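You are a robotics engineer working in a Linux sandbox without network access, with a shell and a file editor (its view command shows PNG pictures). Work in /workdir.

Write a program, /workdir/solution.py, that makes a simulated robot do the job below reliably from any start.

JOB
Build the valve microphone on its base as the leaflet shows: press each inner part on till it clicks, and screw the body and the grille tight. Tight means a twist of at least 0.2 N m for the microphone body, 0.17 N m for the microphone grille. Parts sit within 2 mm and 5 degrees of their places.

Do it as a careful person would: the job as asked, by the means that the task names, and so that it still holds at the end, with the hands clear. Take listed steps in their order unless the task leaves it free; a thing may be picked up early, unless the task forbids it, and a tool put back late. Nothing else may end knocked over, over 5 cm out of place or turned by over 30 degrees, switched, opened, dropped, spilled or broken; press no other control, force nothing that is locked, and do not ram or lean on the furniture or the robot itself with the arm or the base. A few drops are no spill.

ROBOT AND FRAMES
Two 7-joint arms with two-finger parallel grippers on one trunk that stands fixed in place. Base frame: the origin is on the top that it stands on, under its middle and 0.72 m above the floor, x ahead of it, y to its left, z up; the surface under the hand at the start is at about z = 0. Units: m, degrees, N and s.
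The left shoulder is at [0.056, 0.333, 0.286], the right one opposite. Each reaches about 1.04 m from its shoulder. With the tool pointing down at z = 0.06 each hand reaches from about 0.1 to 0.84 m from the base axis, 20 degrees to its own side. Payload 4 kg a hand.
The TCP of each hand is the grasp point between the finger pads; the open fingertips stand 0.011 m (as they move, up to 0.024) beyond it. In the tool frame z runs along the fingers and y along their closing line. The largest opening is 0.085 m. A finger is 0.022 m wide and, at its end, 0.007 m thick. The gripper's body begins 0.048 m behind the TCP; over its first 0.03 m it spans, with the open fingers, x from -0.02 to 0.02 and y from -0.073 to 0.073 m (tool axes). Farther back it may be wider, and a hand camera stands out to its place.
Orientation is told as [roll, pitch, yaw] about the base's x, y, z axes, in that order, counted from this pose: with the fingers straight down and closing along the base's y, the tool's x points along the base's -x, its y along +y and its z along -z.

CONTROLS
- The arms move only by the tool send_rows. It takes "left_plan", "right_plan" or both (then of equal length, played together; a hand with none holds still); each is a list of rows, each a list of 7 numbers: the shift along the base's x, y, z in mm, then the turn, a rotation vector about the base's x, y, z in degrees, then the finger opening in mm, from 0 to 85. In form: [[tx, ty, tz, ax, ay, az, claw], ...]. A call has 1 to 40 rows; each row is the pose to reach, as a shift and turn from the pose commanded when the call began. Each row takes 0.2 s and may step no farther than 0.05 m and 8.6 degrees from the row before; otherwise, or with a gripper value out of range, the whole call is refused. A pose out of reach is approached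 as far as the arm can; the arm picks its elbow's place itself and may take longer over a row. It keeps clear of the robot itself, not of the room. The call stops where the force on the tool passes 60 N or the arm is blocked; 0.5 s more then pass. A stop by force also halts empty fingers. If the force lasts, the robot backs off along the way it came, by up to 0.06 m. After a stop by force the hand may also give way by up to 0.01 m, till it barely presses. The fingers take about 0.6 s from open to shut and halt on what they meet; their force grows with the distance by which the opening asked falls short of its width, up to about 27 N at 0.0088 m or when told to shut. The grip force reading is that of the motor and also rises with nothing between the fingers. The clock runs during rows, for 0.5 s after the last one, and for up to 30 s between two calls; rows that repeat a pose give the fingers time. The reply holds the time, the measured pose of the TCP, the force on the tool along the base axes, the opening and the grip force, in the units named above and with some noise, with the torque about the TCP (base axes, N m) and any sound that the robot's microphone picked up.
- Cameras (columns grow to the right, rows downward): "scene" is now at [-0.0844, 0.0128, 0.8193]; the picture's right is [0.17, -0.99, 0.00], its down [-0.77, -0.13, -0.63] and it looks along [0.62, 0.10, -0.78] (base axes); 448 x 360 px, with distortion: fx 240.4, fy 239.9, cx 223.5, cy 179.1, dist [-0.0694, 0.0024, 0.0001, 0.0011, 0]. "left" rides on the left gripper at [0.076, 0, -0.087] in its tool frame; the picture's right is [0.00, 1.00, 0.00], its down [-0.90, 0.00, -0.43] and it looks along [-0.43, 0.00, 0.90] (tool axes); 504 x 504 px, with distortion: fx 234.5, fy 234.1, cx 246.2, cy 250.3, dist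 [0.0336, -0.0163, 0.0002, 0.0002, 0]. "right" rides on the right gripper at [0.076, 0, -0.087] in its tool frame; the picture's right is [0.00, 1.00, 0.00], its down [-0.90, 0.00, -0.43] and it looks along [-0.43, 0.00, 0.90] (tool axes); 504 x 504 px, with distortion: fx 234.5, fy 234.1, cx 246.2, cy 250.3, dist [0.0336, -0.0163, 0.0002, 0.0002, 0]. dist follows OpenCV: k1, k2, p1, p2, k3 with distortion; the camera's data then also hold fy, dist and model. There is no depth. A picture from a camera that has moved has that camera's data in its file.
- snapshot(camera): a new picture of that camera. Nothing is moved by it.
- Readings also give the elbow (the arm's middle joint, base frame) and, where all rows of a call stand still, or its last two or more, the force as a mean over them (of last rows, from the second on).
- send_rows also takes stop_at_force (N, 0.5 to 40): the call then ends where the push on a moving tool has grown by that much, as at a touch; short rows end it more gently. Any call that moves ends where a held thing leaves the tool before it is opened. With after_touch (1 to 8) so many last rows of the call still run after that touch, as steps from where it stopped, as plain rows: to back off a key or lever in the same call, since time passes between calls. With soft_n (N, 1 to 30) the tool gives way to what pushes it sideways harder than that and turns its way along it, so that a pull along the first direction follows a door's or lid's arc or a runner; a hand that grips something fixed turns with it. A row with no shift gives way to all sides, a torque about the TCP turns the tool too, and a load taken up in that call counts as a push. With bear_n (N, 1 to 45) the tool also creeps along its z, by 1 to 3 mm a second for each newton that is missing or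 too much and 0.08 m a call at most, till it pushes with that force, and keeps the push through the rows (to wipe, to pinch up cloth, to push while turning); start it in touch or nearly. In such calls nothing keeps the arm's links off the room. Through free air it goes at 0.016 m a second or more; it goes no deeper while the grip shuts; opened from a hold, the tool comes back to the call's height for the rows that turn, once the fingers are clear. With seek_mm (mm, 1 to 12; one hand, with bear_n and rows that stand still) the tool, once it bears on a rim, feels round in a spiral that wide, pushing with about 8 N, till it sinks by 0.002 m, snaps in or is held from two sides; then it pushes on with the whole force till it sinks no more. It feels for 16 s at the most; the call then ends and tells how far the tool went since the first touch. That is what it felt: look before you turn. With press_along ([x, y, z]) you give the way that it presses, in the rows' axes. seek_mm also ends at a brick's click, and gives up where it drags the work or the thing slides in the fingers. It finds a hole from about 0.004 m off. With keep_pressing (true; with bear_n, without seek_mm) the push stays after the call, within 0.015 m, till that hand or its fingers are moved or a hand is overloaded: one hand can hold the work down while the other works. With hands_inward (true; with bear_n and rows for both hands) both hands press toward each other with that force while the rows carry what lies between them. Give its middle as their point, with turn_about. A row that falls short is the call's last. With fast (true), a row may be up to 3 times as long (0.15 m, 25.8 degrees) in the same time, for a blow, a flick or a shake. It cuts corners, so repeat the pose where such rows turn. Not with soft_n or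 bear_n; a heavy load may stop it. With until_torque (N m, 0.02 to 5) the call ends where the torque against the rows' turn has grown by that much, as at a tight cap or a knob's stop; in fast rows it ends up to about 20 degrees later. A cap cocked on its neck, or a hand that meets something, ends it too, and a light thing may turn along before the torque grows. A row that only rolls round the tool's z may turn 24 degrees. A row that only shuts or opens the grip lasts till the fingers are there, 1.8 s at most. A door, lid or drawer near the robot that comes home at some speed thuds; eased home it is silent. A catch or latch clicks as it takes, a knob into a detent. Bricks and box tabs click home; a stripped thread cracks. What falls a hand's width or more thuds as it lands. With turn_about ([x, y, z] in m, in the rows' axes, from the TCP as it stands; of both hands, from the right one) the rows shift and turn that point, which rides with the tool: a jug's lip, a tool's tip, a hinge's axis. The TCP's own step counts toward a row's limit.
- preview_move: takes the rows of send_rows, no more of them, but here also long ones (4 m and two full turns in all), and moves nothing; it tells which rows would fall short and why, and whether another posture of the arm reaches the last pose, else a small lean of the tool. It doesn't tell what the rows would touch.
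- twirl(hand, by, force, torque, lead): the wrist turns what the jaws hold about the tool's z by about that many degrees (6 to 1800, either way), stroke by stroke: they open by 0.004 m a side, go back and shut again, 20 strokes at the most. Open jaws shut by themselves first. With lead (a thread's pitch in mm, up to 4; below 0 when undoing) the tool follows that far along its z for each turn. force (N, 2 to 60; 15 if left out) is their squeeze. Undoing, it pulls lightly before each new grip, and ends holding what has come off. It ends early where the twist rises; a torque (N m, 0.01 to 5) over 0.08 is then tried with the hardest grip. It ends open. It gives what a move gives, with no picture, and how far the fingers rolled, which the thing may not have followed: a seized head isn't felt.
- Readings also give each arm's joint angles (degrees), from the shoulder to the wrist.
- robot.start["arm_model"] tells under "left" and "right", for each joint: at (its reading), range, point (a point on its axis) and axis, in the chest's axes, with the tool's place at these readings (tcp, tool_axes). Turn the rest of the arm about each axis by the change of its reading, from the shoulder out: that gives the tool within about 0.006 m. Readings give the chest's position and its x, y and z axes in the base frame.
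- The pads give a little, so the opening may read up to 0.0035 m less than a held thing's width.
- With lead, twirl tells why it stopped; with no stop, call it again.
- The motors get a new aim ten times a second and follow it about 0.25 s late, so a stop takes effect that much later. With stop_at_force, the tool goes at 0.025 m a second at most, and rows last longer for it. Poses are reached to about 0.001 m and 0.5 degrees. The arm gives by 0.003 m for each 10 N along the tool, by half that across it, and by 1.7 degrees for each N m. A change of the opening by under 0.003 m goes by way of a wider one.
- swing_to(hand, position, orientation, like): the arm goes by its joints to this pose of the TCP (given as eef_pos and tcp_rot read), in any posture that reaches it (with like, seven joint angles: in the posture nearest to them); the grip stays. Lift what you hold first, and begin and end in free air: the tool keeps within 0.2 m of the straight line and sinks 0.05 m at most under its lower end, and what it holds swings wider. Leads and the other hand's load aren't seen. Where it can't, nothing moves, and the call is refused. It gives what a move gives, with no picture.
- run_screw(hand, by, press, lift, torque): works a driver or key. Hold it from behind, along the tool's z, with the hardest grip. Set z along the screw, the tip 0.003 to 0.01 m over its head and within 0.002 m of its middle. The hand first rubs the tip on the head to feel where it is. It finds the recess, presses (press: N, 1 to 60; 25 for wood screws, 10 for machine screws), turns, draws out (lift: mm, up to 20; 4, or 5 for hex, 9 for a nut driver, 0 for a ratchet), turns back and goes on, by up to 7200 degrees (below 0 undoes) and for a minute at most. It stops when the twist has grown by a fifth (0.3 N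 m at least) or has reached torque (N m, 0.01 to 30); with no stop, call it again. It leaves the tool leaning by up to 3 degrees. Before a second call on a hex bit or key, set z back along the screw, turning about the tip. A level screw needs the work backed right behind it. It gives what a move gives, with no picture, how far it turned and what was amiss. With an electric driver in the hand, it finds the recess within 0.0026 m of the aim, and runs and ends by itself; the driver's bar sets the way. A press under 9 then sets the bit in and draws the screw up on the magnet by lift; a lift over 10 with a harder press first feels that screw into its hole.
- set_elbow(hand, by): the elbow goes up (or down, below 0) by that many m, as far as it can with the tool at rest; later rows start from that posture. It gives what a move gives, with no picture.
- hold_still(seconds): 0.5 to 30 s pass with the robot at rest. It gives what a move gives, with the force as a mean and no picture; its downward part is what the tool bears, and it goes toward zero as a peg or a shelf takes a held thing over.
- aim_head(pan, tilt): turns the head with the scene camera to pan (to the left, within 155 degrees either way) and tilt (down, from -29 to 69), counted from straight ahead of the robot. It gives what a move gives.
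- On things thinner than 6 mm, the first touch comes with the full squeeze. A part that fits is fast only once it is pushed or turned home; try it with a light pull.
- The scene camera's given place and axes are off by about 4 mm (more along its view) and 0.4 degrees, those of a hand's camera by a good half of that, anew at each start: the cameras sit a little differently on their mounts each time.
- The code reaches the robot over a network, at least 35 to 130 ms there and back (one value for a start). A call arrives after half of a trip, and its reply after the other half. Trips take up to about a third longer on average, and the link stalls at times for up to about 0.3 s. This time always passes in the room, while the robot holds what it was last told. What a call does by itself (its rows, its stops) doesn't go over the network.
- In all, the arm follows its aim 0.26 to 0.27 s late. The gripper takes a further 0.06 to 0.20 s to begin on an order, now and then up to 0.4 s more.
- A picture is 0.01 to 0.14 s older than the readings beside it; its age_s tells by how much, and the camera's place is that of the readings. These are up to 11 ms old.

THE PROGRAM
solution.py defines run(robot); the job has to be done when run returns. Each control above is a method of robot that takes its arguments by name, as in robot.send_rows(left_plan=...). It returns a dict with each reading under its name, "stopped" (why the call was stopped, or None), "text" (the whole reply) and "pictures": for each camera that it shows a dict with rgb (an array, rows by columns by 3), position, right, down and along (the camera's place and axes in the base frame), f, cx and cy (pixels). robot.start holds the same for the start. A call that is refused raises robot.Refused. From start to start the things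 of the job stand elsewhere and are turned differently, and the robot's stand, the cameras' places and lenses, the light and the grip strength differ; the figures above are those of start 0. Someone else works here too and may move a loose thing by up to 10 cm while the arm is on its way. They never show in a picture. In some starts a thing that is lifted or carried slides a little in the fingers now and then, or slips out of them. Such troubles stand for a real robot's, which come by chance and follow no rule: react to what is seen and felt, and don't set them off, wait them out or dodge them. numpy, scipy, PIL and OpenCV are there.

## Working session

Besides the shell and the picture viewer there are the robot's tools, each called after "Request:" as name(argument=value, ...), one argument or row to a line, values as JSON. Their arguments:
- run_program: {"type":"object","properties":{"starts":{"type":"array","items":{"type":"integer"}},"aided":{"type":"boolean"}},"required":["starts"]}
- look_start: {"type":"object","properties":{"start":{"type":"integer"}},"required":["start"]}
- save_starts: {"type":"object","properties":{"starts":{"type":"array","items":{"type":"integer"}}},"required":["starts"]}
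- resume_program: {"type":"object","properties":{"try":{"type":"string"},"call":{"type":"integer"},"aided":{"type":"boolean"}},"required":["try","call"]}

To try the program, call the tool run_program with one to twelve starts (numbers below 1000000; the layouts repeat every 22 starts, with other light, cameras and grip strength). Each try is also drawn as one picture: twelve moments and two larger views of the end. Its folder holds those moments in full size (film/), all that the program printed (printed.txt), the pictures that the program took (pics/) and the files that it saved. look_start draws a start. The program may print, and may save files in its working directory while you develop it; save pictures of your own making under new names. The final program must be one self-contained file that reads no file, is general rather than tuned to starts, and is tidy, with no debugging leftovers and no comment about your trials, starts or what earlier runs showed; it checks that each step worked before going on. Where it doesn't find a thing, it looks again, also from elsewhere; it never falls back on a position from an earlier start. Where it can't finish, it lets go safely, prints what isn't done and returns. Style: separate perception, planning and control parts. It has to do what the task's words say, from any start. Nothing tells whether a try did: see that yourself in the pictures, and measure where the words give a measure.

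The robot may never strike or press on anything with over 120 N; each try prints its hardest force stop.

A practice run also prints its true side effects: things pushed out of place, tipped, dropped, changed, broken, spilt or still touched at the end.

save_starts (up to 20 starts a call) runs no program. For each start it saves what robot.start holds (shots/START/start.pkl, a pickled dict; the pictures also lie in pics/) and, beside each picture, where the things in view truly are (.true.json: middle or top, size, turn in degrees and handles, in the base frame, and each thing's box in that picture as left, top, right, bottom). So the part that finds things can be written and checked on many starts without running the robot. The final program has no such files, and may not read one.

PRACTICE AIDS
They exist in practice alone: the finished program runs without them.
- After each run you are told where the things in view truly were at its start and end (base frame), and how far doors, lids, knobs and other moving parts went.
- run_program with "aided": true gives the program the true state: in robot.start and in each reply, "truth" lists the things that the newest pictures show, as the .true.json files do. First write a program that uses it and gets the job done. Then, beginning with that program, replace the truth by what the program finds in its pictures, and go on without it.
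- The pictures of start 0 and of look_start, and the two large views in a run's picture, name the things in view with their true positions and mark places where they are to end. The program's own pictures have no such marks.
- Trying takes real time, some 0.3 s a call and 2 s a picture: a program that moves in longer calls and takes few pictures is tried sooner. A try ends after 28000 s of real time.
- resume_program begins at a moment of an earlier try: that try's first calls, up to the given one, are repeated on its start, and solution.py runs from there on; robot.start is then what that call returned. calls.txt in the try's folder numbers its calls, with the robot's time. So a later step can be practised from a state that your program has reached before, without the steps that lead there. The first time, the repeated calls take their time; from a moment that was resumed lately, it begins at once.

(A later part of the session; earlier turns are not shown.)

```bash
cd /workdir && wc -l src/*.py && cat src/35_plan.py
```

```text
   136 src/00_head.py
   113 src/10_models.py
   161 src/15_robot.py
   168 src/20_looks.py
   392 src/22_views.py
   261 src/24_sight.py
   381 src/35_plan.py
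   206 src/40_control.py
   435 src/50_job.py
  2253 total


# =====================================================================================
# Planning: paths, views and grasps
# =====================================================================================

JOINT_EFFORT = np.array([0.30, 0.28, 0.0, 0.20, 0.14, 0.16, 0.14]) / 5      # seconds a degree
TRAVEL_MARGIN = 0.025
APPROACH = 0.08         # the straight last stretch to a grasp
LIFT = 0.03             # the straight first stretch with a load, and the last one before setting it down


def effort(q0, q1):
    return length((q1 - q0) * JOINT_EFFORT)


def comfortable(side, tool):
    """Joint angles for tool pose(s), and whether they keep well away from the joints' limits."""
    q, ok = inverse(side, tool)
    return q, ok & (q[..., 3] > 14) & (q[..., 3] < 138) & (np.abs(q[..., 4]) < 80) & (np.abs(q[..., 6]) < 140)


def cheapest_chain(nodes, way_is_free):
    """A chain of postures from nodes[0] to nodes[1], by A* that checks a way only when it needs it."""
    to_goal, parents = effort(nodes, nodes[1]), {}
    queue, checks = [(0.0, 0.0, 0, 0)], 0
    while queue and checks < 2500:
        _, cost, node, parent = heapq.heappop(queue)
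        if node in parents:
            continue
        checks += 1
        if node and not way_is_free(nodes[parent], nodes[node]):
            continue
        parents[node] = parent
        if node == 1:
            chain = [1]
            while chain[-1]:
                chain.append(parents[chain[-1]])
            return list(nodes[chain[::-1]])
        for i, total in enumerate(cost + 0.4 + effort(nodes[node], nodes)):
            if i not in parents:
                heapq.heappush(queue, (total + 1.5 * to_goal[i], total, i, node))
    return None


def top_hold(part):
    """The tool's pose in the frame of a part that it holds from above."""
    return Pose((part.grip_tip + finger_reach(part.grip_width)) * UP, TOOL_DOWN)


def laid_down(part, holds, tilt):
    """The part touching the table under its middle, tilted the way that makes the tool that holds it steeper."""
    R = turn(np.cross(holds.axis, -UP), tilt)
    bottom = -R[..., 2] * part.height / 2
    return Pose(bottom - lowest(part, Pose(bottom, R))[..., None] * UP, R)


@dataclass
class Grasp:
    side: str
    origin: Pose            # where the part is taken from
    hold: Pose              # the tool in the part's frame
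    width: float
    opening: float
    cost: float
    tilt: float = 0.0       # the least tilt at which the part can be set down from this grasp
    spot: Pose = None       # where to set it down, if it can't be mounted from this grasp

    @property
    def slanted(self):
        return self.hold.tilt < 175

    def clearing(self, part):
        """How far the tool has to be drawn back for the fingertips to be past the part."""
        return min(finger_reach(self.width) - load_balls(part, self.hold)[:, 2].min() + 0.004, APPROACH)


class Planner:
    def __init__(self, world, postures, seen_free):
        """postures() gives both arms' joint angles; seen_free(points) where pictures showed room."""
        self.world, self.postures, self.seen_free = world, postures, seen_free

    def travel_height(self, held=None):
        """The height above which nothing loose can be in the way, wherever it stands."""
        heights = [0.05] + [part.height for part in self.world.loose if part is not held]
        if held is not None or BASE in self.world.missing:
            heights.append(self.world.stack_top - 0.01)
        return max(heights) + 0.022

    def hover_height(self, held):
        """The height of a held part's bottom at which it is clear of the stack even if it has slid."""
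        return self.world.stack_top + max(held.leeway, 0.02) + 0.004

    def start_cost(self, side, q):
        """The effort to bring an arm to postures q, with that of parking the other one."""
        now = self.postures()
        return effort(now[side], q) + effort(now[OTHER[side]], PARK)

    # ---- paths

    def path(self, side, start, goal, balls, held=None):
        """Postures from start to goal with free, straight ways between them; None if there are none."""
        obstacles = Obstacles(self.world, side, without=(held,))
        ends = np.array([start, goal])
        end_tools = forward(side, ends)[2]
        end_gaps, end_lows = obstacles.clearance(side, ends, balls)
        height = self.travel_height(held)

        def free(q, margin):
            gap, low = obstacles.clearance(side, q, balls)
            away = forward(side, q)[2].p[:, None] - end_tools.p
            need_gap = np.min(end_gaps - 0.004 + 0.2 * length(away), axis=1)
            need_low = np.min(end_lows - 0.004 + 0.7 * length(away[..., :2]), axis=1)
            return (gap >= np.minimum(need_gap, margin)) & (low >= np.minimum(need_low, height))

        def way_is_free(a, b, margin):
            return free(np.linspace(a, b, 6 + int(effort(a, b) * 12)), margin).all()

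        if way_is_free(start, goal, TRAVEL_MARGIN):
            return [start, goal]
        vias = self._vias(side, ends, end_tools)
        for margin, direction in itertools.product((TRAVEL_MARGIN, TRAVEL_MARGIN / 2), (1, -1)):
            nodes = np.concatenate([ends[::direction], vias[free(vias, margin)]])
            chain = cheapest_chain(nodes, lambda a, b: way_is_free(a, b, margin))
            if chain is not None:
                return chain[::direction]
        return None

    @staticmethod
    def _vias(side, ends, end_tools):
        """Postures to pass through: all over the table, and over, behind and around both ends."""
        azimuth, radius, z = grid(range(-120, 121, 15), (0.3, 0.44, 0.58, 0.72), (0.2, 0.29, 0.38, 0.46))
        points = SHOULDER[side] * [1, 1, 0] + radius[:, None] * heading(azimuth) + z[:, None] * UP
        spread, ok = inverse(side, leaning_tool(side, points, np.interp(radius, (0.5, 0.72), (0, 30))))
        spread[:, 6] = ends[:, 6].mean()
        vias = [spread[ok]]
        up, back = grid((0.0, 0.04, 0.08, 0.14, 0.22), (0.0, 0.05, 0.12))
        scatter = np.random.default_rng(0).normal(0.0, [20, 8, 0, 8, 12, 20, 55], (70, 7))
        for tool in (end_tools[0], end_tools[1]):
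            near = tool.p + up[:, None] * UP - back[:, None] * tool.axis
            q = inverse(side, Pose(near, np.repeat(tool.R[None], len(near), axis=0)))[0]
            q = np.clip(q, JOINT_LOW + 2, JOINT_HIGH - 2)
            around = q[np.arange(len(scatter)) % len(q)] + scatter
            vias += [q[1:], around[comfortable(side, forward(side, around)[2])[1]]]
        return np.concatenate(vias)

    # ---- views

    def views(self, point, size, sides=SIDES, targets=(), seen_from=(), slant=42.0, distance=0.21,
              roll=None, outward=None):
        """(side, posture) from which a hand camera sees a ball of some size, the best ones first.

        The line of sight is to have this slant and length, to differ from the directions seen_from,
        and to meet nothing but the targets.
        The hand's roll and the camera's bearing from the point (outward) may be wished for, too.
        """
        leans, rolls, right, down, distances = grid(
            (-25, 0, 20, 40, 60), (-130, -85, -40, 0, 40, 85, 130), (-0.55, 0.0, 0.55),
            (-0.55, -0.3, -0.1), (0.21, 0.25, 0.30, 0.38, 0.46))
        rays = unit(np.stack([right, down, np.ones_like(down)], axis=-1)) @ CAMERA_AXES.T
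        in_frame = np.arctan(np.maximum(np.abs(right), np.abs(down))) + np.arcsin(size / distances) < 0.74
        choices = []
        for side in sides:
            R = leaning_tool(side, point, leans).R @ turn_z(rolls)
            sight = -(R @ rays[..., None])[..., 0]
            eye = point + distances[:, None] * sight
            q, ok = comfortable(side, Pose(eye - R @ CAMERA_AT, R))
            cost = (0.25 * self.start_cost(side, q) + 14 * np.abs(distances - distance) + np.abs(q[:, 4]) / 60
                    + 0.6 * np.hypot(right, down + 0.25) + np.abs(angle_between(sight, UP) - slant) / 12)
            if roll is not None:
                cost += np.abs(rolls - roll) / 12
            if outward is not None:
                cost += np.abs(wrap(bearing(sight) - outward)) / 15
            for direction in seen_from:
                cost += np.maximum(50 - angle_between(sight, direction), 0) / 6
            choices += [(cost[i], side, q[i], eye[i]) for i in np.flatnonzero(ok & in_frame)]
        choices.sort(key=lambda choice: choice[0])
        everything = {side: Obstacles(self.world, side) for side in sides}
        others = {side: Obstacles(self.world, side, without=targets) for side in sides}
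        balls = hand_balls(WIDE_OPEN)
        for width in (min(size, 0.03), 0.003):
            for _, side, q, eye in choices[:1200]:
                if others[side].in_sight(eye, point, width):
                    gap, low = everything[side].clearance(side, q[None], balls)
                    if gap[0] > 0.03 and low[0] > self.travel_height():
                        yield side, q

    # ---- grasps

    def seat(self, side, part, hold):
        """The part's pose on the base that suits this arm and hold best, and its cost; None if none does."""
        base = self.world.places[BASE].p
        obstacles = Obstacles(self.world, side, without=(BASE, part))
        balls = hand_balls(min(part.grip_width + 0.016, WIDE_OPEN))
        heights = np.linspace(part.seat, self.hover_height(part) + 0.02, 3)
        z, sweep = grid(heights, range(-60, 61, 20) if part.torque else 0)
        facing = not part.round and self.world.front is not None
        best, best_cost = None, np.inf
        for step in range(0, 360, 15):
            yaw = float(self.world.front - 90 + step if facing else step)
            q, ok = inverse(side, Pose(base + z[:, None] * UP, turn_z(yaw + sweep)) @ hold)
            if ok.all() and q[:, 3].min() > 14 and np.abs(q[:, 4]).max() < 80:
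                gap = obstacles.clearance(side, q, balls)[0].min()
                cost = (np.abs(q[:, 6]).max() / 90 + np.abs(q[:, 4]).max() / 55 + 100 * max(0.035 - gap, 0.0)
                        + 15 * (facing and step % 180 != 0))
                if gap > -0.004 and cost < best_cost:
                    best, best_cost = Pose(base + part.seat * UP, turn_z(yaw)), cost
        return best, best_cost

    def _builders(self, part):
        """The arms that can mount a part."""
        return [side for side in SIDES if self.seat(side, part, top_hold(part))[0] is not None]

    def grasp(self, part, avoid=()):
        """The best grasp of a loose part: one to mount it from, else one to move it."""
        pose, builders = self.world.places[part], self._builders(part)
        if not part.steady:
            grasp = self._grasp_to_mount(part, builders, self._holds_from_aside(part, pose, 0.0, part.seat), avoid)
            if grasp is not None:
                return grasp
        elif pose.tilt < 4:
            grasp = next(self._grasps(part, builders, self._holds_from_above(part), avoid), None)
            if grasp is not None and grasp.cost < 12:
                return grasp
        return self.grasp_to_move(part, avoid)

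    def grasp_to_move(self, part, avoid=()):
        """The best grasp from which a part can be stood up, or else tipped over, on a bare spot."""
        pose, spots = self.world.places[part], self.free_spots(part, self._builders(part))
        tipping = () if pose.tilt < 45 else (90.0,) if part.tall else (70.0, 90.0)
        for tilt in (0.0, *tipping):
            hopeless = set()
            for grasp in self._grasps(part, SIDES, self._holds_from_aside(part, pose, tilt), avoid):
                kind = (grasp.side, round(grasp.hold.p[2], 3), *np.round(grasp.hold.R[2], 2))
                if kind not in hopeless:
                    grasp.tilt = tilt
                    grasp.spot = next(self.standing_places(part, grasp, spots), None)
                    if grasp.spot is not None:
                        return grasp
                    hopeless.add(kind)
        return None

    def grasp_in_seat(self, part):
        """The grasp of a round part that sits on the stack."""
        side, hold = self._builders(part)[0], top_hold(part)
        hold = Pose(np.zeros(3), self.seat(side, part, hold)[0].R) @ hold
        return Grasp(side, self.world.places[part], hold, part.grip_width, part.grip_width + 0.02, 0.0)

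    def _grasp_to_mount(self, part, sides, choices, avoid):
        """The grasp that is best for both taking the part and bringing it onto the base."""
        best, best_cost, seat_costs = None, np.inf, {}
        for grasp in self._grasps(part, sides, choices, avoid):
            if grasp.cost >= best_cost:
                break
            kind = (grasp.side, *np.round(grasp.hold.R.ravel(), 2))
            if kind not in seat_costs:
                seat_costs[kind] = self.seat(grasp.side, part, grasp.hold)[1] + 4 * grasp.slanted
            if grasp.cost + seat_costs[kind] < best_cost:
                best, best_cost = grasp, grasp.cost + seat_costs[kind]
        return best

    @staticmethod
    def _holds_from_above(part):
        """Holds along the part's axis, their widths and their costs."""
        yaws = np.array(part.sections[0].yaws, float)
        holds = Pose(np.zeros(3), turn_z(yaws)) @ top_hold(part)
        return holds, np.full(len(yaws), part.grip_width), np.zeros(len(yaws))

    @classmethod
    def _holds_from_aside(cls, part, pose, tilt, support=0.0):
        """Holds from which the part can be set on a support at this tilt, their widths and their costs.

        Each one puts a point of the pads (across, depth) on the part's axis at some height.
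        """
        up = pose.R[2]
        level = bearing(up) if part.round else 0.0
        holds, widths, costs = cls._holds_from_above(part)
        found = [(holds.p, holds.R, widths, costs)] if pose.tilt < 90 and not tilt else []
        for section in part.sections:
            span = section.high - section.low
            heights = section.low + span * np.array([0.15, 0.35, 0.5, 0.65, 0.85] if span > 0.005 else [0.5])
            sign, lean, height, across, depth = grid((1, -1), (0, 15, 30, 45, 60, 70, 90), heights,
                                                     (-0.006, 0.0, 0.006), (0.003, 0.0045, 0.008, 0.013, 0.02))
            R, reach = turn_y(sign * (lean + tilt)) @ TOOL_DOWN, finger_reach(section.width)
            holds = Pose(height[:, None] * UP - (reach - depth)[:, None] * R[..., 2] - across[:, None] * R[..., 0], R)
            line = np.linspace(section.low, section.high, 40)
            x, _, z = np.moveaxis(holds.inverse().to_world(line[:, None] * UP), -1, 0)
            on_pad = (np.abs(x) < 0.0095) & (z < reach - 0.0015) & (z > reach - 0.035)
            contact = span * on_pad.mean(axis=1)
            middle = (on_pad @ line) / np.maximum(on_pad.sum(axis=1), 1)
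            pad = np.stack(grid((-0.011, 0.011), 0.0, (reach, reach - 0.035)), axis=-1)
            clear = support + hand_height(laid_down(part, holds, tilt) @ holds, section.width)
            cost = (1.0 + (lean / 45) ** 2 + 2.5 * np.maximum(1 - contact / 0.018, 0) + 40 * np.abs(across)
                    + 30 * np.abs(middle - part.height / 2) + 300 * np.maximum(0.004 - clear, 0) + 3 * (depth < 0.004))
            good = ((contact >= min(0.004, 0.9 * span)) & (clear >= 0.002) & (lean + tilt < 165)
                    & (holds.to_world(pad)[..., 2].min(axis=1) >= section.floor))
            yaw, index = grid(level + np.array(section.yaws), np.flatnonzero(good))
            index = index.astype(int)
            holds = Pose(np.zeros(3), turn_z(yaw)) @ holds[index]
            clear = hand_height(pose @ holds, section.width)
            cost = cost[index] + 12 * np.abs(holds.R[..., 1] @ up) + 300 * np.maximum(0.004 - clear, 0)
            keep = clear > 0.002
            found.append((holds.p[keep], holds.R[keep], np.full(keep.sum(), section.width), cost[keep]))
        p, R, widths, costs = (np.concatenate(column) for column in zip(*found))
        return Pose(p, R), widths, costs

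    def _grasps(self, part, sides, choices, avoid):
        """Those of the choices (holds, widths, costs) that an arm can take, the best ones first."""
        holds, widths, costs = choices
        tools = self.world.places[part] @ holds
        queue, postures = [], {}
        for side in sides:
            stations = [tools, tools.backed(0.03), tools.backed(APPROACH), tools.shifted(LIFT * UP)]
            q, ok = zip(*(comfortable(side, station) for station in stations))
            postures[side] = np.stack(q, axis=1)
            cost = (costs + 0.15 * self.start_cost(side, q[2]) + (q[0][:, 6] / 110) ** 2
                    + (q[0][:, 4] / 55) ** 2 + (angle_between(tools.axis, -UP) / 45) ** 2
                    + np.maximum(35 - q[0][:, 3], 0) / 15)
            for old_side, old_R in avoid:
                if old_side == side:
                    cost += 4 * (length(rotation_vector(tools.R @ old_R.T)) < 25)
            queue += [(cost[i], False, side, i, 0.0) for i in np.flatnonzero(np.all(ok, axis=0))]
        heapq.heapify(queue)
        while queue:
            cost, checked, side, i, opening = heapq.heappop(queue)
            if checked:
                yield Grasp(side, self.world.places[part], holds[i], widths[i], opening, cost)
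                continue
            for room, extra in ((0.024, 0.0), (0.012, 1.0)):
                opening = min(widths[i] + room, WIDE_OPEN)
                penalty = self._tightness(part, side, postures[side][i], tools[i], opening, widths[i])
                if penalty is not None:
                    heapq.heappush(queue, (cost + extra + penalty, True, side, i, opening))

    def _tightness(self, part, side, postures, tool, opening, width):
        """A cost for how narrowly the hand fits into a grasp; None if it does not fit."""
        balls = hand_balls(opening, width)
        gap, low = Obstacles(self.world, side, without=(part,)).clearance(side, postures, balls)
        points = tool.to_world(balls[:, :3])
        pads = balls[:, 3] < 0.01
        palm = part.gap(self.world.places[part], points[~pads]) - balls[~pads, 3]
        if gap.min() < 0.002 or low.min() < 0.0015 or palm.min() < -0.002:
            return None
        tips = tool.to_world(np.concatenate([hand_balls(w, width)[pads, :3] for w in (opening, width + 0.008)]))
        unseen = 1.0 - np.mean(self.seen_free(tips - 0.001 * UP))
        return 150 * max(0.02 - gap.min(), 0.0) + 8 * unseen

    def free_spots(self, part, builders):
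        """Bare places on the table from which a part can be taken from above, the nearest first."""
        x, y = grid(np.arange(0.0, 0.8, 0.03), np.arange(-0.66, 0.67, 0.03))
        spots = np.stack([x, y, np.zeros_like(x)], axis=-1)
        reach = np.array([length((spots - SHOULDER[side])[:, :2]) for side in builders]).reshape(-1, len(x))
        spots = spots[np.any((reach > 0.33) & (reach < 0.66), axis=0)]
        obstacles = Obstacles(self.world, SIDES[0], without=(part,))
        gap = np.min([obstacles.distance(spots + z * UP) for z in (0.01, 0.1, 0.2)], axis=0)
        around = np.concatenate([r * heading(np.arange(0.0, 360.0, 30.0)) for r in (0.01, 0.03, 0.05)])
        bare = self.seen_free(spots[:, None] + around + 0.002 * UP).mean(axis=1)
        here = self.world.places[part]
        cost = (length(spots - here.p) + 0.5 * length(spots - self.world.places.get(BASE, here).p)
                + 5 * np.maximum(0.11 - gap, 0.0) + 3 * (1 - bare))
        good = (gap > 0.05) & (bare > 0.9)
        return spots[good][np.argsort(cost[good])]

    def standing_places(self, part, grasp, spots):
        """Poses on the spots in which this grasp can set the part down."""
        obstacles = Obstacles(self.world, grasp.side, without=(part,))
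        balls = hand_balls(grasp.opening, grasp.width)
        turned = Pose(np.zeros(3), turn_z(np.arange(0.0, 360.0, 15.0))) @ laid_down(part, grasp.hold, grasp.tilt)
        for spot in spots[:150:2]:
            stands = turned.shifted(spot)
            tools = stands @ grasp.hold
            stations = [tools, tools.backed(0.03), tools.backed(APPROACH), tools.shifted(LIFT * UP)]
            q, ok = (np.stack(a, axis=1) for a in zip(*(comfortable(grasp.side, s) for s in stations)))
            strain = (q[:, 0, 6] / 110) ** 2 + (q[:, 0, 4] / 40) ** 2
            for i in sorted(np.flatnonzero(ok.all(axis=1) & (strain < 1.8)), key=strain.__getitem__)[:5]:
                gap, low = obstacles.clearance(grasp.side, q[i], balls)
                if low.min() < 0.0015:
                    return
                if gap.min() > TRAVEL_MARGIN:
                    yield stands[i]
                    break
```

```bash
cd /workdir && cat src/50_job.py
```

```text
# =====================================================================================
# Control: the job
# =====================================================================================

HEAD_POSES = ((0, 59), (30, 52), (-30, 52), (0, 40), (70, 62), (-70, 62))       # pan, tilt
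ATTEMPTS = 6
SEARCH_VIEWS = 40


class Job:
    def __init__(self, robot):
        self.rig, self.world = Rig(robot), World()
        self.arms = {side: Arm(self.rig, side) for side in SIDES}
        self.sight = Sight(self.world)
        self.planner = Planner(self.world, lambda: {side: arm.posture for side, arm in self.arms.items()},
                               self.sight.seen_free)
        self.tried_grasps = []      # (side, the tool's axes) that have been tried on the present part

    # ---- getting about

    def go(self, arm, posture):
        """Parks the other arm and brings this one to a posture."""
        other = self.arms[OTHER[arm.side]]
        if effort(other.posture, PARK) > 0.3:
            self.travel(other, PARK)
        self.travel(arm, posture)

    def travel(self, arm, posture):
        goal = forward(arm.side, posture)[2]
        for _ in range(3):
            path = self.planner.path(arm.side, arm.posture, posture, arm.balls(), arm.part)
            if path is None:
                raise NoWay(f"the {arm.side} arm has no free way")
            arm.travel(path)
            if length(arm.pose.p - goal.p) < 0.008 and length(rotation_vector(arm.pose.R @ goal.R.T)) < 3:
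                return
        raise NoWay(f"the {arm.side} arm falls short of its goal")

    def clear_view(self):
        """Lifts both hands above the leaflet's height and swings them out to the sides."""
        for arm in self.arms.values():
            arm.move_to(arm.pose.shifted(max(0.40 - arm.pose.p[2], 0.0) * UP))
        for arm in self.arms.values():
            halfway = np.r_[(arm.posture[0] + PARK[0]) / 2, PARK[1:]]
            if not (arm.swing(PARK) or arm.swing(halfway) and arm.swing(PARK)):
                raise NoWay(f"the {arm.side} arm can't swing aside")

    # ---- looking

    def view(self, arm):
        """A new view from a hand."""
        if arm.part is not None:
            self.world.places[arm.part] = arm.load_pose
        return self.sight.hand_view(self.rig.picture(arm.side), arm.side, arm.pose.p, arm.opening)

    def view_of(self, point, size, **wishes):
        """Takes a hand to where its camera sees a point; gives its view, or None if no hand gets there."""
        for side, posture in itertools.islice(self.planner.views(point, size, **wishes), 0, 25, 6):
            arm = self.arms[side]
            if arm.part is None:
                arm.claw = WIDE_OPEN
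            try:
                self.go(arm, posture)
            except NoWay:
                continue
            return self.view(arm)
        return None

    def view_of_base(self, size=BASE.size, distance=0.28, **wishes):
        return self.view_of(self.world.places[BASE].p + BASE_PLATE * UP, size, targets=(BASE,),
                            distance=distance, **wishes)

    def survey(self):
        """Finds the table, the leaflet and the base from the head, and calibrates the hands' cameras."""
        self.clear_view()
        views = []
        for pan, tilt in HEAD_POSES:
            self.rig.call("aim_head", pan=pan, tilt=tilt)
            views.append(self.sight.head_view(self.rig.picture("scene")))
            if self.sight.read_room(views):
                break
        else:
            raise Mishap("the table with the leaflet and the base is not to be seen")
        for side in sorted(SIDES, key=lambda side: -length(SHOULDER[side] - self.world.places[BASE].p)):
            if not any(self.calibrate(side, slant) for slant in (18, 30, 8)):
                raise Mishap(f"the {side} camera could not be calibrated on the base")

    def calibrate(self, side, slant):
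        views, places = [], []
        for roll in (-85, 0, 85):
            view = self.view_of_base(sides=(side,), slant=slant, roll=roll)
            if view is None or not self.sight.find_base(view):
                return False
            views.append(view)
            places.append(self.world.places[BASE])
        if not self.sight.calibrate(views, places):
            return False
        for view in views:
            self.sight.search(view)
        return True

    def find(self, wanted, slant=25):
        """Looks over the table till these parts are found; False if no place is left to look at."""
        for _ in range(SEARCH_VIEWS):
            if not any(part in self.world.missing for part in wanted):
                break
            hint = max(self.sight.hints, key=lambda hint: hint.match.score, default=None)
            if hint is not None:
                point = hint.match.middle
                view = self.view_of(point, hint.match.part.size, targets=tuple(self.sight.doubtful),
                                    seen_from=[hint.view.sight(point)], slant=35, distance=0.28)
            else:
                point = self.sight.least_searched()
                if point is None:
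                    break
                view = self.view_of(point, 0.03, slant=slant, distance=0.42)
            if view is not None:
                self.sight.search(view, hint)
            self.sight.refute(hint)
        return not any(part in self.world.missing for part in wanted)

    def insist_on(self, part):
        """Finds a part, going over the table a second time from other directions if need be."""
        if not self.find([part]):
            self.sight.search_anew()
            if not self.find([part], slant=50):
                raise Hopeless(f"the {part.name} is not to be found")

    def examine(self, part):
        """Looks at a part from two sides, or three if it leans; False if it is not where it was."""
        views = []
        for slant in (42, 42, 20):
            middle = part.middle(self.world.places[part])
            view = self.view_of(middle, part.size, targets=(part,), slant=slant,
                                seen_from=[view.sight(middle) for view in views])
            if view is None:
                raise Mishap(f"no hand can look at the {part.name}")
            views.append(view)
            if not self.sight.check(view) or len(views) > 1 and not self.sight.locate(part, views):
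                return False
            if len(views) > 1 and self.world.places[part].tilt < 4:
                break
        return True

    def measure(self, part, arm):
        """Brings a part's place up to date from where the hand is; False if anything has gone."""
        view = self.view(arm)
        return self.sight.check(view) and self.sight.follow(part, view)

    def measure_base(self, view):
        """Brings the base's place up to date; False if that took more than this view."""
        if view is not None and self.sight.follow(BASE, view):
            return True
        self.insist_on(BASE)
        return False

    def badge_seen_from(self, outward):
        view = self.view_of_base(0.035, 0.23, slant=60, outward=outward)
        return badge_bearing(view, self.world.places[BASE]) if self.measure_base(view) else None

    def find_front(self, part):
        """If the part has to face the base's front, looks round the base for its badge, and then straight at it."""
        if part.round or self.world.front is not None:
            return
        for outward in (180, 270, 90, 0, 225, 135, 315, 45):
            rough = self.badge_seen_from(outward)
            if rough is not None:
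                fine = self.badge_seen_from(rough)
                self.world.front = rough if fine is None else fine
                return

    # ---- taking and setting down

    def take(self, part, grasp):
        """Grips a part and lifts it. False if a last look shows it elsewhere than planned."""
        arm, planned = self.arms[grasp.side], grasp.origin
        arm.claw = grasp.opening
        self.go(arm, inverse(arm.side, (planned @ grasp.hold).backed(APPROACH))[0])
        if not self.measure(part, arm) or length(self.world.places[part].p - planned.p) > 0.004:
            return False
        pose = self.world.places[part]
        tool = pose @ grasp.hold
        clearing = grasp.clearing(part)
        arm.move_to(tool.backed(clearing + 0.008), 0.025)
        if not self.measure(part, arm) or length(self.world.places[part].p - pose.p) > 0.003:
            arm.move_to(tool.backed(APPROACH))
            return False
        for back in (clearing / 2, 0.0):
            if arm.feel_to(tool.backed(back), 0.004):
                arm.move_to(tool.backed(APPROACH))
                raise Mishap(f"the fingers met something on their way to the {part.name}")
        if not arm.grip(part, grasp):
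            arm.release(grasp.opening)
            arm.move_to(tool.backed(APPROACH))
            raise Mishap(f"the fingers did not close on the {part.name}")
        miss = arm.pose.to_local(tool.p) * [1.0, 0.0, 1.0]
        grasp.hold = grasp.hold.shifted(-grasp.hold.R @ miss)
        arm.move_to(arm.pose.shifted(LIFT * UP), 0.012)
        return True

    def set_down(self, arm, stand):
        """Sets the held part on the table and draws the hand back. If it is tilted, it may topple."""
        part, grasp = arm.part, arm.grasp
        tool = stand @ grasp.hold
        self.go(arm, inverse(arm.side, tool.shifted(LIFT * UP))[0])
        arm.move_to(tool.shifted(0.014 * UP))
        if not arm.feel_to(tool.shifted(-0.008 * UP), 0.0015, 2.0):
            arm.move_to(tool.shifted(LIFT * UP))
            raise Mishap(f"the {part.name} did not touch the table")
        arm.release(grasp.opening)
        self.world.places[part] = stand
        arm.move_to(arm.pose.backed(APPROACH), 0.02)
        if stand.tilt > 4:
            self.sight.lose(part, stand.p)

    def make_room(self, part):
        """Moves the nearest of the loose parts that may keep the hands from this one."""
        places = self.world.places
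        gaps = {other: other.gap(places[other], part.middle(places[part])) for other in self.world.loose
                if other in places and other is not part}
        neighbour = min(gaps, key=gaps.get, default=None)
        if neighbour is None or gaps[neighbour] > 0.08:
            raise Mishap(f"no hand can take the {part.name}")
        if self.examine(neighbour):
            grasp = self.planner.grasp_to_move(neighbour)
            if grasp is None:
                raise Mishap(f"no hand can take the {part.name} or move the {neighbour.name} away from it")
            if self.take(neighbour, grasp):
                self.set_down(self.arms[grasp.side], grasp.spot)

    def fetch(self, part):
        """Gives the arm that holds the part ready for mounting."""
        self.find_front(part)
        for _ in range(8):
            self.find(self.world.missing)
            self.insist_on(part)
            if not self.examine(part):
                continue
            grasp = self.planner.grasp(part, self.tried_grasps)
            if grasp is None:
                self.make_room(part)
                continue
            self.tried_grasps.append((grasp.side, (grasp.origin @ grasp.hold).R))
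            taken = self.take(part, grasp)
            if taken and grasp.spot is None:
                return self.arms[grasp.side]
            self.tried_grasps.pop()
            if taken:
                self.set_down(self.arms[grasp.side], grasp.spot)
        raise Mishap(f"the {part.name} could not be taken ready for mounting")

    def fetch_from_seat(self, part):
        """Gives the arm that has lifted a part out of its seat; None if it has not fallen in there."""
        middle = part.middle(standing(self.world.places[BASE].p + part.seat * UP))
        view = self.view_of(middle, part.size, targets=(BASE,))
        if view is None or not self.sight.find_in_seat(part, view):
            return None
        grasp = self.planner.grasp_in_seat(part)
        if not self.take(part, grasp):
            return None
        self.lift_off(self.arms[grasp.side])
        return self.arms[grasp.side]

    # ---- mounting

    def over_stack(self, arm, part, hold, height):
        """Brings a hold over the base, the part's bottom at this height; gives the tool's pose for height 0."""
        seat, _ = self.planner.seat(arm.side, part, hold)
        if seat is None:
            raise Mishap(f"the {arm.side} hand can't reach the base")
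        tool = Pose(self.world.places[BASE].p, seat.R) @ hold
        self.go(arm, inverse(arm.side, tool.shifted(height * UP))[0])
        return tool

    def hover(self, arm):
        """Holds the part over the stack; gives the tool's pose for the part's bottom at height 0."""
        height = self.planner.hover_height(arm.part)
        for _ in range(4):
            self.find_front(arm.part)
            if arm.grasp.slanted:       # a slanted hand does not see the base from over the stack
                if not self.measure_base(self.view_of_base(sides=(arm.side,), slant=18)):
                    continue
                return self.over_stack(arm, arm.part, arm.grasp.hold, height)
            before = self.world.places[BASE].p
            tool = self.over_stack(arm, arm.part, arm.grasp.hold, height)
            if self.measure_base(self.view(arm)) and length(self.world.places[BASE].p - before) < 0.008:
                return tool.shifted(self.world.places[BASE].p - before)
        raise Mishap("the base is not where it was seen")

    def lower(self, arm, tool):
        """Lowers the held part along the base's axis till it touches."""
        part = arm.part
        bottom = arm.grasp.hold.inverse().p
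        start, near = self.planner.hover_height(part), part.entry + 0.011
        heights = np.linspace(start, near, 2 + int((start - near) / 0.035))[1:]
        for height in (*heights, part.entry + 0.007, part.entry + 0.003, part.seat - 0.006):
            step = 0.005 if height >= near else 0.002
            if arm.feel_to(tool.shifted(height * UP), step, point=bottom):
                return

    def lift_off(self, arm):
        """Lifts the held part straight up till it is over the stack."""
        rise = self.planner.hover_height(arm.part) - arm.load_pose.p[2]
        arm.move_to(arm.pose.shifted(max(rise, 0.0) * UP), 0.01)

    def press(self, arm, tool):
        """Presses the held part on; True once it has clicked."""
        since = len(self.rig.sounds)
        for spiral in (4, 7):
            self.lower(arm, tool)
            if not self.rig.heard("snap", since):
                arm.stay(6, bear_n=18, seek_mm=spiral, press_along=[0.0, 0.0, -1.0])
            if self.rig.heard("snap", since):
                return True
            bottom = arm.load_pose.p - self.world.places[BASE].p
            in_askew = bottom[2] < (arm.part.entry + arm.part.seat) / 2
            self.lift_off(arm)
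            tool = tool.shifted(bottom * [1.0, 1.0, 0.0]) if in_askew else self.hover(arm)
        return False

    def set_on_thread(self, arm, tool):
        """Leaves the held part on its thread. If it has slid in the fingers, they follow it down."""
        part = arm.part
        self.lower(arm, tool)
        if arm.load_pose.p[2] > part.entry + part.leeway + 0.008:
            self.lift_off(arm)
            raise Mishap(f"the {part.name} did not get down to its thread")
        arm.stay(3, bear_n=6)
        slid = arm.load_pose.p[2] - part.entry
        arm.part = None
        del self.world.places[part]
        if slid > 0.008:
            arm.set_opening(part.grip_width + 0.012)
            arm.feel_to(arm.pose.shifted(-slid * UP))

    def screw(self, arm, tool):
        """Screws the held part on; True once it has taken its twist."""
        part = arm.part
        self.set_on_thread(arm, tool)
        for by in (180, 720, 720, 720, 720):
            reply = self.rig.call("twirl", hand=arm.side, by=by, force=20, torque=part.torque,
                                  lead=THREAD_PITCH * 1000)
            arm.claw = arm.opening
            if "rose to the torque" in reply["text"]:
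                return True
            base = self.world.places[BASE]
            match = refine(BASE, base, [self.view(arm)], 0.002)
            if match.score > 0.55:
                self.world.places[BASE] = base = match.pose
            centred = Pose(base.p + arm.pose.p[2] * UP, frame_along(-UP, arm.pose.R[:, 1]))
            if length(centred.p - arm.pose.p) > 0.0008:
                arm.move_to(arm.steered(centred, np.zeros(3)))
        return False

    def feel_top(self, arm, part):
        """The height of the stack's top, felt with the fingertips."""
        opening = 0.034 if part is BODY else 0.0
        over = Pose(self.world.places[BASE].p + (part.top + finger_reach(opening)) * UP,
                    frame_along(-UP, arm.pose.R[:, 1]))
        arm.set_opening(opening)
        arm.move_to(over.shifted(0.015 * UP))
        arm.feel_to(over.shifted(-0.005 * UP))
        height = arm.pose.p[2] - finger_reach(opening)
        arm.move_to(over.shifted(0.03 * UP))
        return height

    def mount(self, arm):
        """Presses or screws the held part on, lets go and checks that it sits at its height."""
        part, tool = arm.part, self.hover(arm)
        done = self.screw(arm, tool) if part.torque else self.press(arm, tool)
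        if not done and not part.torque:
            raise Mishap(f"the {part.name} did not click")
        arm.release(arm.grasp.width + 0.016)
        self.world.places.pop(part, None)
        self.world.mounted.append(part)
        arm.move_to(arm.pose.shifted((part.top + 0.045 - arm.pose.p[2]) * UP), 0.02)
        if arm.grasp.slanted:
            self.over_stack(arm, part, top_hold(part), part.top)
        excess = self.feel_top(arm, part) - part.top
        if not done or abs(excess) > 0.002:
            self.world.mounted.remove(part)
            raise Hopeless(f"the {part.name} is not home: its top is {excess * 1000:.1f} mm off")

    def put_away(self, arm):
        """Sets the part that an arm holds on a bare spot of the table, or else back where it was."""
        spots = self.planner.free_spots(arm.part, (arm.side,))
        stands = itertools.islice(self.planner.standing_places(arm.part, arm.grasp, spots), 0, 12, 3)
        for stand in (*stands, arm.grasp.origin):
            try:
                return self.set_down(arm, stand)
            except NoWay:
                continue
        raise Hopeless(f"there is no place to set the {arm.part.name} down")

    def install(self, part):
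        self.tried_grasps, slipped = [], False
        for _ in range(ATTEMPTS):
            try:
                for arm in self.arms.values():
                    if arm.part is not None:
                        self.put_away(arm)
                arm = self.fetch_from_seat(part) if slipped and part.round and part in self.world.missing else None
                return self.mount(arm or self.fetch(part))
            except Mishap as mishap:
                print(f"Trying again: {mishap}.")
                slipped = isinstance(mishap, Dropped)
                if slipped:
                    self.sight.lose(mishap.part, mishap.place)
        raise Hopeless(f"the {part.name} could not be mounted")

    def finish(self):
        """Sets down whatever is still held and takes the hands away."""
        for arm in self.arms.values():
            try:
                if arm.part is not None:
                    self.put_away(arm)
                self.travel(arm, PARK)
            except (Mishap, Hopeless) as trouble:
                print(f"While clearing up: {trouble}.")


def run(robot):
    cv2.setNumThreads(1)
    job = Job(robot)
    try:
        job.survey()
        for part in job.world.loose:
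            job.install(part)
    except Exception as trouble:        # whatever it is, the hands still have to let go safely
        print(f"Giving up: {trouble}.")
    job.finish()
    left = ", ".join(part.name for part in job.world.loose)
    print(f"Not mounted: {left}." if left else "The microphone is built.")
```

```bash
cd /workdir && cat src/24_sight.py
```

```text
# =====================================================================================
# Perception: keeping track of things
# =====================================================================================

GONE, LIKELY, FOUND, SURE = 0.27, 0.52, 0.62, 0.85      # match scores
SEARCH_RANGE = 0.58         # farther than this, the small parts may be overlooked


@dataclass(eq=False)
class Hint:
    """A place where one view seems to show a missing part."""
    match: Match
    view: View


def rod_solids(rods):
    return [(np.linspace(start, end, 6)[:, None] + 1.1 * radius * unit(CUBE)).reshape(-1, 3)
            for start, end, radius in rods]


class Sight:
    """Keeps the world up to date from the pictures that it is given."""

    def __init__(self, world):
        self.world = world
        self.mounts = {side: standing(np.zeros(3)) for side in SIDES}
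        self.mat_colours = {camera: [] for camera in (*SIDES, "scene")}
        self.recent = deque(maxlen=8)       # the latest views from the hands
        self.hints, self.refuted = [], []
        self.doubtful = {}                  # the parts that were found with a poor match -> that match
        self.misses = []                    # (eye, place) of the views that did not show a part in its place
        self.last_seen = None               # where the part that was lost last had been
        self.cells = self.unsearched = None

    # ---- pictures

    @staticmethod
    def _axes(picture):
        return np.stack([unit(picture[name]) for name in ("right", "down", "along")], axis=1)

    def head_view(self, picture):
        pose = Pose(np.array(picture["position"], float), self._axes(picture))
        return View(picture, "scene", pose, rod_solids(robot_rods(SIDES)), self.mat_colours["scene"])

    def hand_view(self, picture, side, tcp, opening):
        axes = self._axes(picture)
        tool = Pose(tcp, axes @ CAMERA_AXES.T)
        pose = Pose(tcp + tool.R @ CAMERA_AT, axes) @ self.mounts[side]
        covers = [tool.to_world(solid) for solid in gripper_solids(opening)]
        self.recent.append(View(picture, side, pose, covers, self.mat_colours[side]))
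        return self.recent[-1]

    # ---- the room and the cameras

    def read_room(self, views):
        """Finds the table, the leaflet and the base in views from the head; True if all are there."""
        table = find_table(views)
        if table is None:
            return False
        leaflet, share = match_leaflet(views, table)
        if share < 0.8:
            return False
        self.world.table, self.world.leaflet = table, leaflet
        self.cells = table_points(table) + 0.02 * UP
        self.search_anew()
        return any(self.find_base(view) for view in views[::-1])

    def find_base(self, view):
        match = match_base(view, self.world.table, self.world.leaflet)
        if match is not None:
            self.world.places[BASE] = match.pose
        return match is not None

    def calibrate(self, views, places):
        """Learns how a hand's camera sits from its views of the base; False if they do not agree."""
        correction, base, misfit = fit_mount(views, [base_from_size(*pair) for pair in zip(views, places)])
        if misfit > 0.001:
            return False
        side = views[0].side
        self.mounts[side] = self.mounts[side] @ correction
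        self.world.places[BASE] = standing(base)
        for view in self.recent:
            if view.side == side:
                view.camera.pose = view.camera.pose @ correction
        return True

    def _near_base(self, point, margin=0.0):
        return length((point - self.world.places[BASE].p)[:2]) < BASE.radius + margin

    def best_match(self, part, middle, views, reach, good_enough=np.inf):
        """The best match near a point: an upright one, unless the part clearly leans or lies."""
        floors = (BASE_PLATE, 0.0) if self._near_base(middle) else (0.0, BOARD_TOP)
        upright = match_upright(part, middle, views, reach, floors)
        if upright.score >= good_enough:
            return upright
        turned = match_any_way(part, middle, views, reach, floors)
        return turned if turned.pose.tilt > 5 and turned.score > upright.score else upright

    # ---- parts whose place is known

    def lose(self, part, place):
        """Gives up a part's pose: it has to be searched for again, beginning at this place."""
        self.world.places.pop(part, None)
        if part is BASE:
            self.world.front = None
        if part in self.doubtful:
            self.refuted.append(self.doubtful.pop(part))
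        self.last_seen = place
        self.unsearched[:] = True

    def shows(self, view, part, pose, through=()):
        """Whether nothing keeps a view from showing a part in this pose. Some parts may be looked through."""
        middle, eye = part.middle(pose), view.camera.pose.p
        others = Obstacles(self.world, view.side, without=(part, *through))
        return (length(eye - middle) < SEARCH_RANGE and view.at(view.open, part.hull(pose)).mean() > 0.9
                and others.in_sight(eye, middle, 0.5 * part.radius))

    def _missed_before(self, view, place):
        """Whether a part was missed in this place from here, and has turned out to be there after all."""
        return any(length(view.camera.pose.p - eye) < 0.03 and length(place - old) < 0.005 for eye, old in self.misses)

    def _gone(self, view):
        """The loose parts near a view that it does not show in their places."""
        return [part for part, pose in self.world.places.items()
                if part is not BASE and length(view.sight(pose.p)) < 0.42 and self.shows(view, part, pose)
                and not self._missed_before(view, pose.p)
                and refine(part, pose, [view], 0.003, rounds=4).scores[0] < GONE]

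    def check(self, view):
        """Whether a view shows all the loose parts near it in their places. Others are searched for."""
        if self._gone(view):
            self.search(view)
            return False
        return True

    def locate(self, part, views):
        """Finds out exactly how a part stands, leans or lies; False if it is not there."""
        match = self.best_match(part, part.middle(self.world.places[part]), views, 0.005)
        return self._settle(part, match, views[-1], match.score > FOUND and match.scores.min() > 0.4)

    def follow(self, part, view):
        """Shifts a part's place to where one view shows it; False if it is not there."""
        known = self.world.places[part]
        near, far = (refine(part, pose, [view], 0.0008, spin=2)
                     for pose in (known, refine(part, known, [view], 0.003, spin=4).pose))
        match = far if far.score > near.score + 0.1 else near
        return self._settle(part, match, view, match.scores[0] > (0.55 if part is BASE else 0.38))

    def _settle(self, part, match, view, good):
        if good:
            self.world.places[part] = match.pose
            self.doubtful.pop(part, None)
        else:
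            self.lose(part, match.pose.p)
            self.search(view)
        return good

    # ---- missing parts

    def search_anew(self):
        self.unsearched, self.refuted = np.ones(len(self.cells), bool), []

    def search(self, view, aimed_at=None):
        """Looks for the missing parts in a view, which may be aimed at a hint.

        A part is found once two views agree on it.
        """
        for part in self._gone(view):
            self.misses.append((view.camera.pose.p, self.world.places[part].p))
            self.lose(part, self.world.places[part].p)
        if BASE in self.world.missing and not self.find_base(view):
            return
        for hint in sorted(self.hints, key=lambda hint: -hint.match.score):
            match = hint.match
            fresh = angle_between(view.sight(match.middle), hint.view.sight(match.middle)) > 25
            shown = hint is aimed_at or fresh and self.shows(view, match.part, match.pose, through=self.doubtful)
            if shown and hint in self.hints:
                self._try_hint(hint, view)
        hidden = view.camera.silhouette(self._known_solids(view.side))
        for part in TELLTALES:
            if part in self.world.missing:
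                self._gather_hints(part, view, hidden)
        self.unsearched &= ~(view.at(view.open & ~hidden, self.cells) & (length(view.sight(self.cells)) < SEARCH_RANGE))

    def refute(self, hint):
        if hint in self.hints:
            self.hints.remove(hint)
            self.refuted.append(hint.match)

    def _known_solids(self, side):
        world = self.world
        parts = [part.hull(pose) for part, pose in world.places.items() if part not in (BASE, *self.doubtful)]
        stack = Part("stack", 0.03, world.stack_top).hull(world.places[BASE])
        card = [(solid[:, None] + 0.015 * CUBE).reshape(-1, 3) for solid in leaflet_solids(world.leaflet)]
        return parts + [stack] + card + rod_solids(robot_rods([OTHER[side]]))

    def _gather_hints(self, part, view, hidden):
        sure = [hint.match for hint in self.hints if hint.match.score > SURE]
        if any(match.part is part for match in sure):
            return
        tried = [match.middle for match in [hint.match for hint in self.hints] + self.refuted if match.part is part]
        hidden = hidden | view.camera.silhouette([match.part.hull(match.pose) for match in sure])
        for place in likely_places(part, view, self.world.table, hidden)[:4]:
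            if length(view.sight(place)) > SEARCH_RANGE + 0.1:
                continue
            new = all(length((place - middle)[:2]) > 0.02 for middle in tried)
            match = self.best_match(part, place, [view], 0.006 + part.height / 10, good_enough=0.75 if new else -np.inf)
            apart = match.stands_free(view) or self._near_base(match.middle, part.radius)
            if match.score > SURE or new and apart and match.score > LIKELY:
                self.hints.append(Hint(match, view))
            if match.score > SURE:
                return

    def _try_hint(self, hint, view):
        part = hint.match.part
        match = self.best_match(part, hint.match.middle, [view, hint.view], 0.006, good_enough=SURE)
        rivals = [other for other in self.doubtful.values() if other.overlaps(match)]
        room = Obstacles(self.world, view.side, without=(BASE, *self.doubtful)).distance(match.middle)
        if match.score < max([FOUND] + [r.score for r in rivals]) or match.scores.min() < 0.48 or room < 0.003:
            return self.refute(hint)
        for rival in rivals:
            self.lose(rival.part, None)
        self.world.places[part] = match.pose
        if match.score < SURE:
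            self.doubtful[part] = match
        self.hints = [other for other in self.hints if other.match.part is not part
                      and not (other.match.overlaps(match) and other.match.score < match.score)]

    def find_in_seat(self, part, view):
        """Whether a view shows a part that has fallen into its seat on the stack."""
        poses = [standing(self.world.places[BASE].p + z * UP) for z in np.linspace(part.seat, part.entry, 5)]
        match = max((refine(part, pose, [view], 0.0008) for pose in poses), key=lambda match: match.scores[0])
        if match.scores[0] > LIKELY:
            self.world.places[part] = match.pose
        return part in self.world.places

    def least_searched(self):
        """The point on the table at which a look is most likely to turn up a missing part; None if none is."""
        cells = self.cells[self.unsearched]
        cells = cells[Obstacles(self.world, SIDES[0]).distance(cells) > 0.005]
        if not len(cells):
            return None
        centre, spread = (self.world.places[BASE].p, 0.3) if self.last_seen is None else (self.last_seen, 0.08)
        nearness = np.exp(-(length(cells[:, None] - cells) / 0.15) ** 2)
        best = cells[np.argmax(nearness @ np.exp(-length(cells - centre) / spread))]
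        self.unsearched &= length(self.cells - best) > 0.06
        return best

    # ---- free room

    def seen_free(self, points):
        """Whether a recent view has shown the mat, a board or the base's plate right through these points."""
        flat = points.reshape(-1, 3)
        free = np.zeros(len(flat), bool)
        for view in self.recent:
            labels = view.at(view.labels, flat)
            for material, height in (("mat", -1.0), ("wood", BOARD_TOP), ("slate", BASE_PLATE)):
                free |= (labels == MATERIALS.index(material)) & (flat[:, 2] > height)
        return (free & (depth_within(self.world.table, flat) > 0)).reshape(points.shape[:-1])
```

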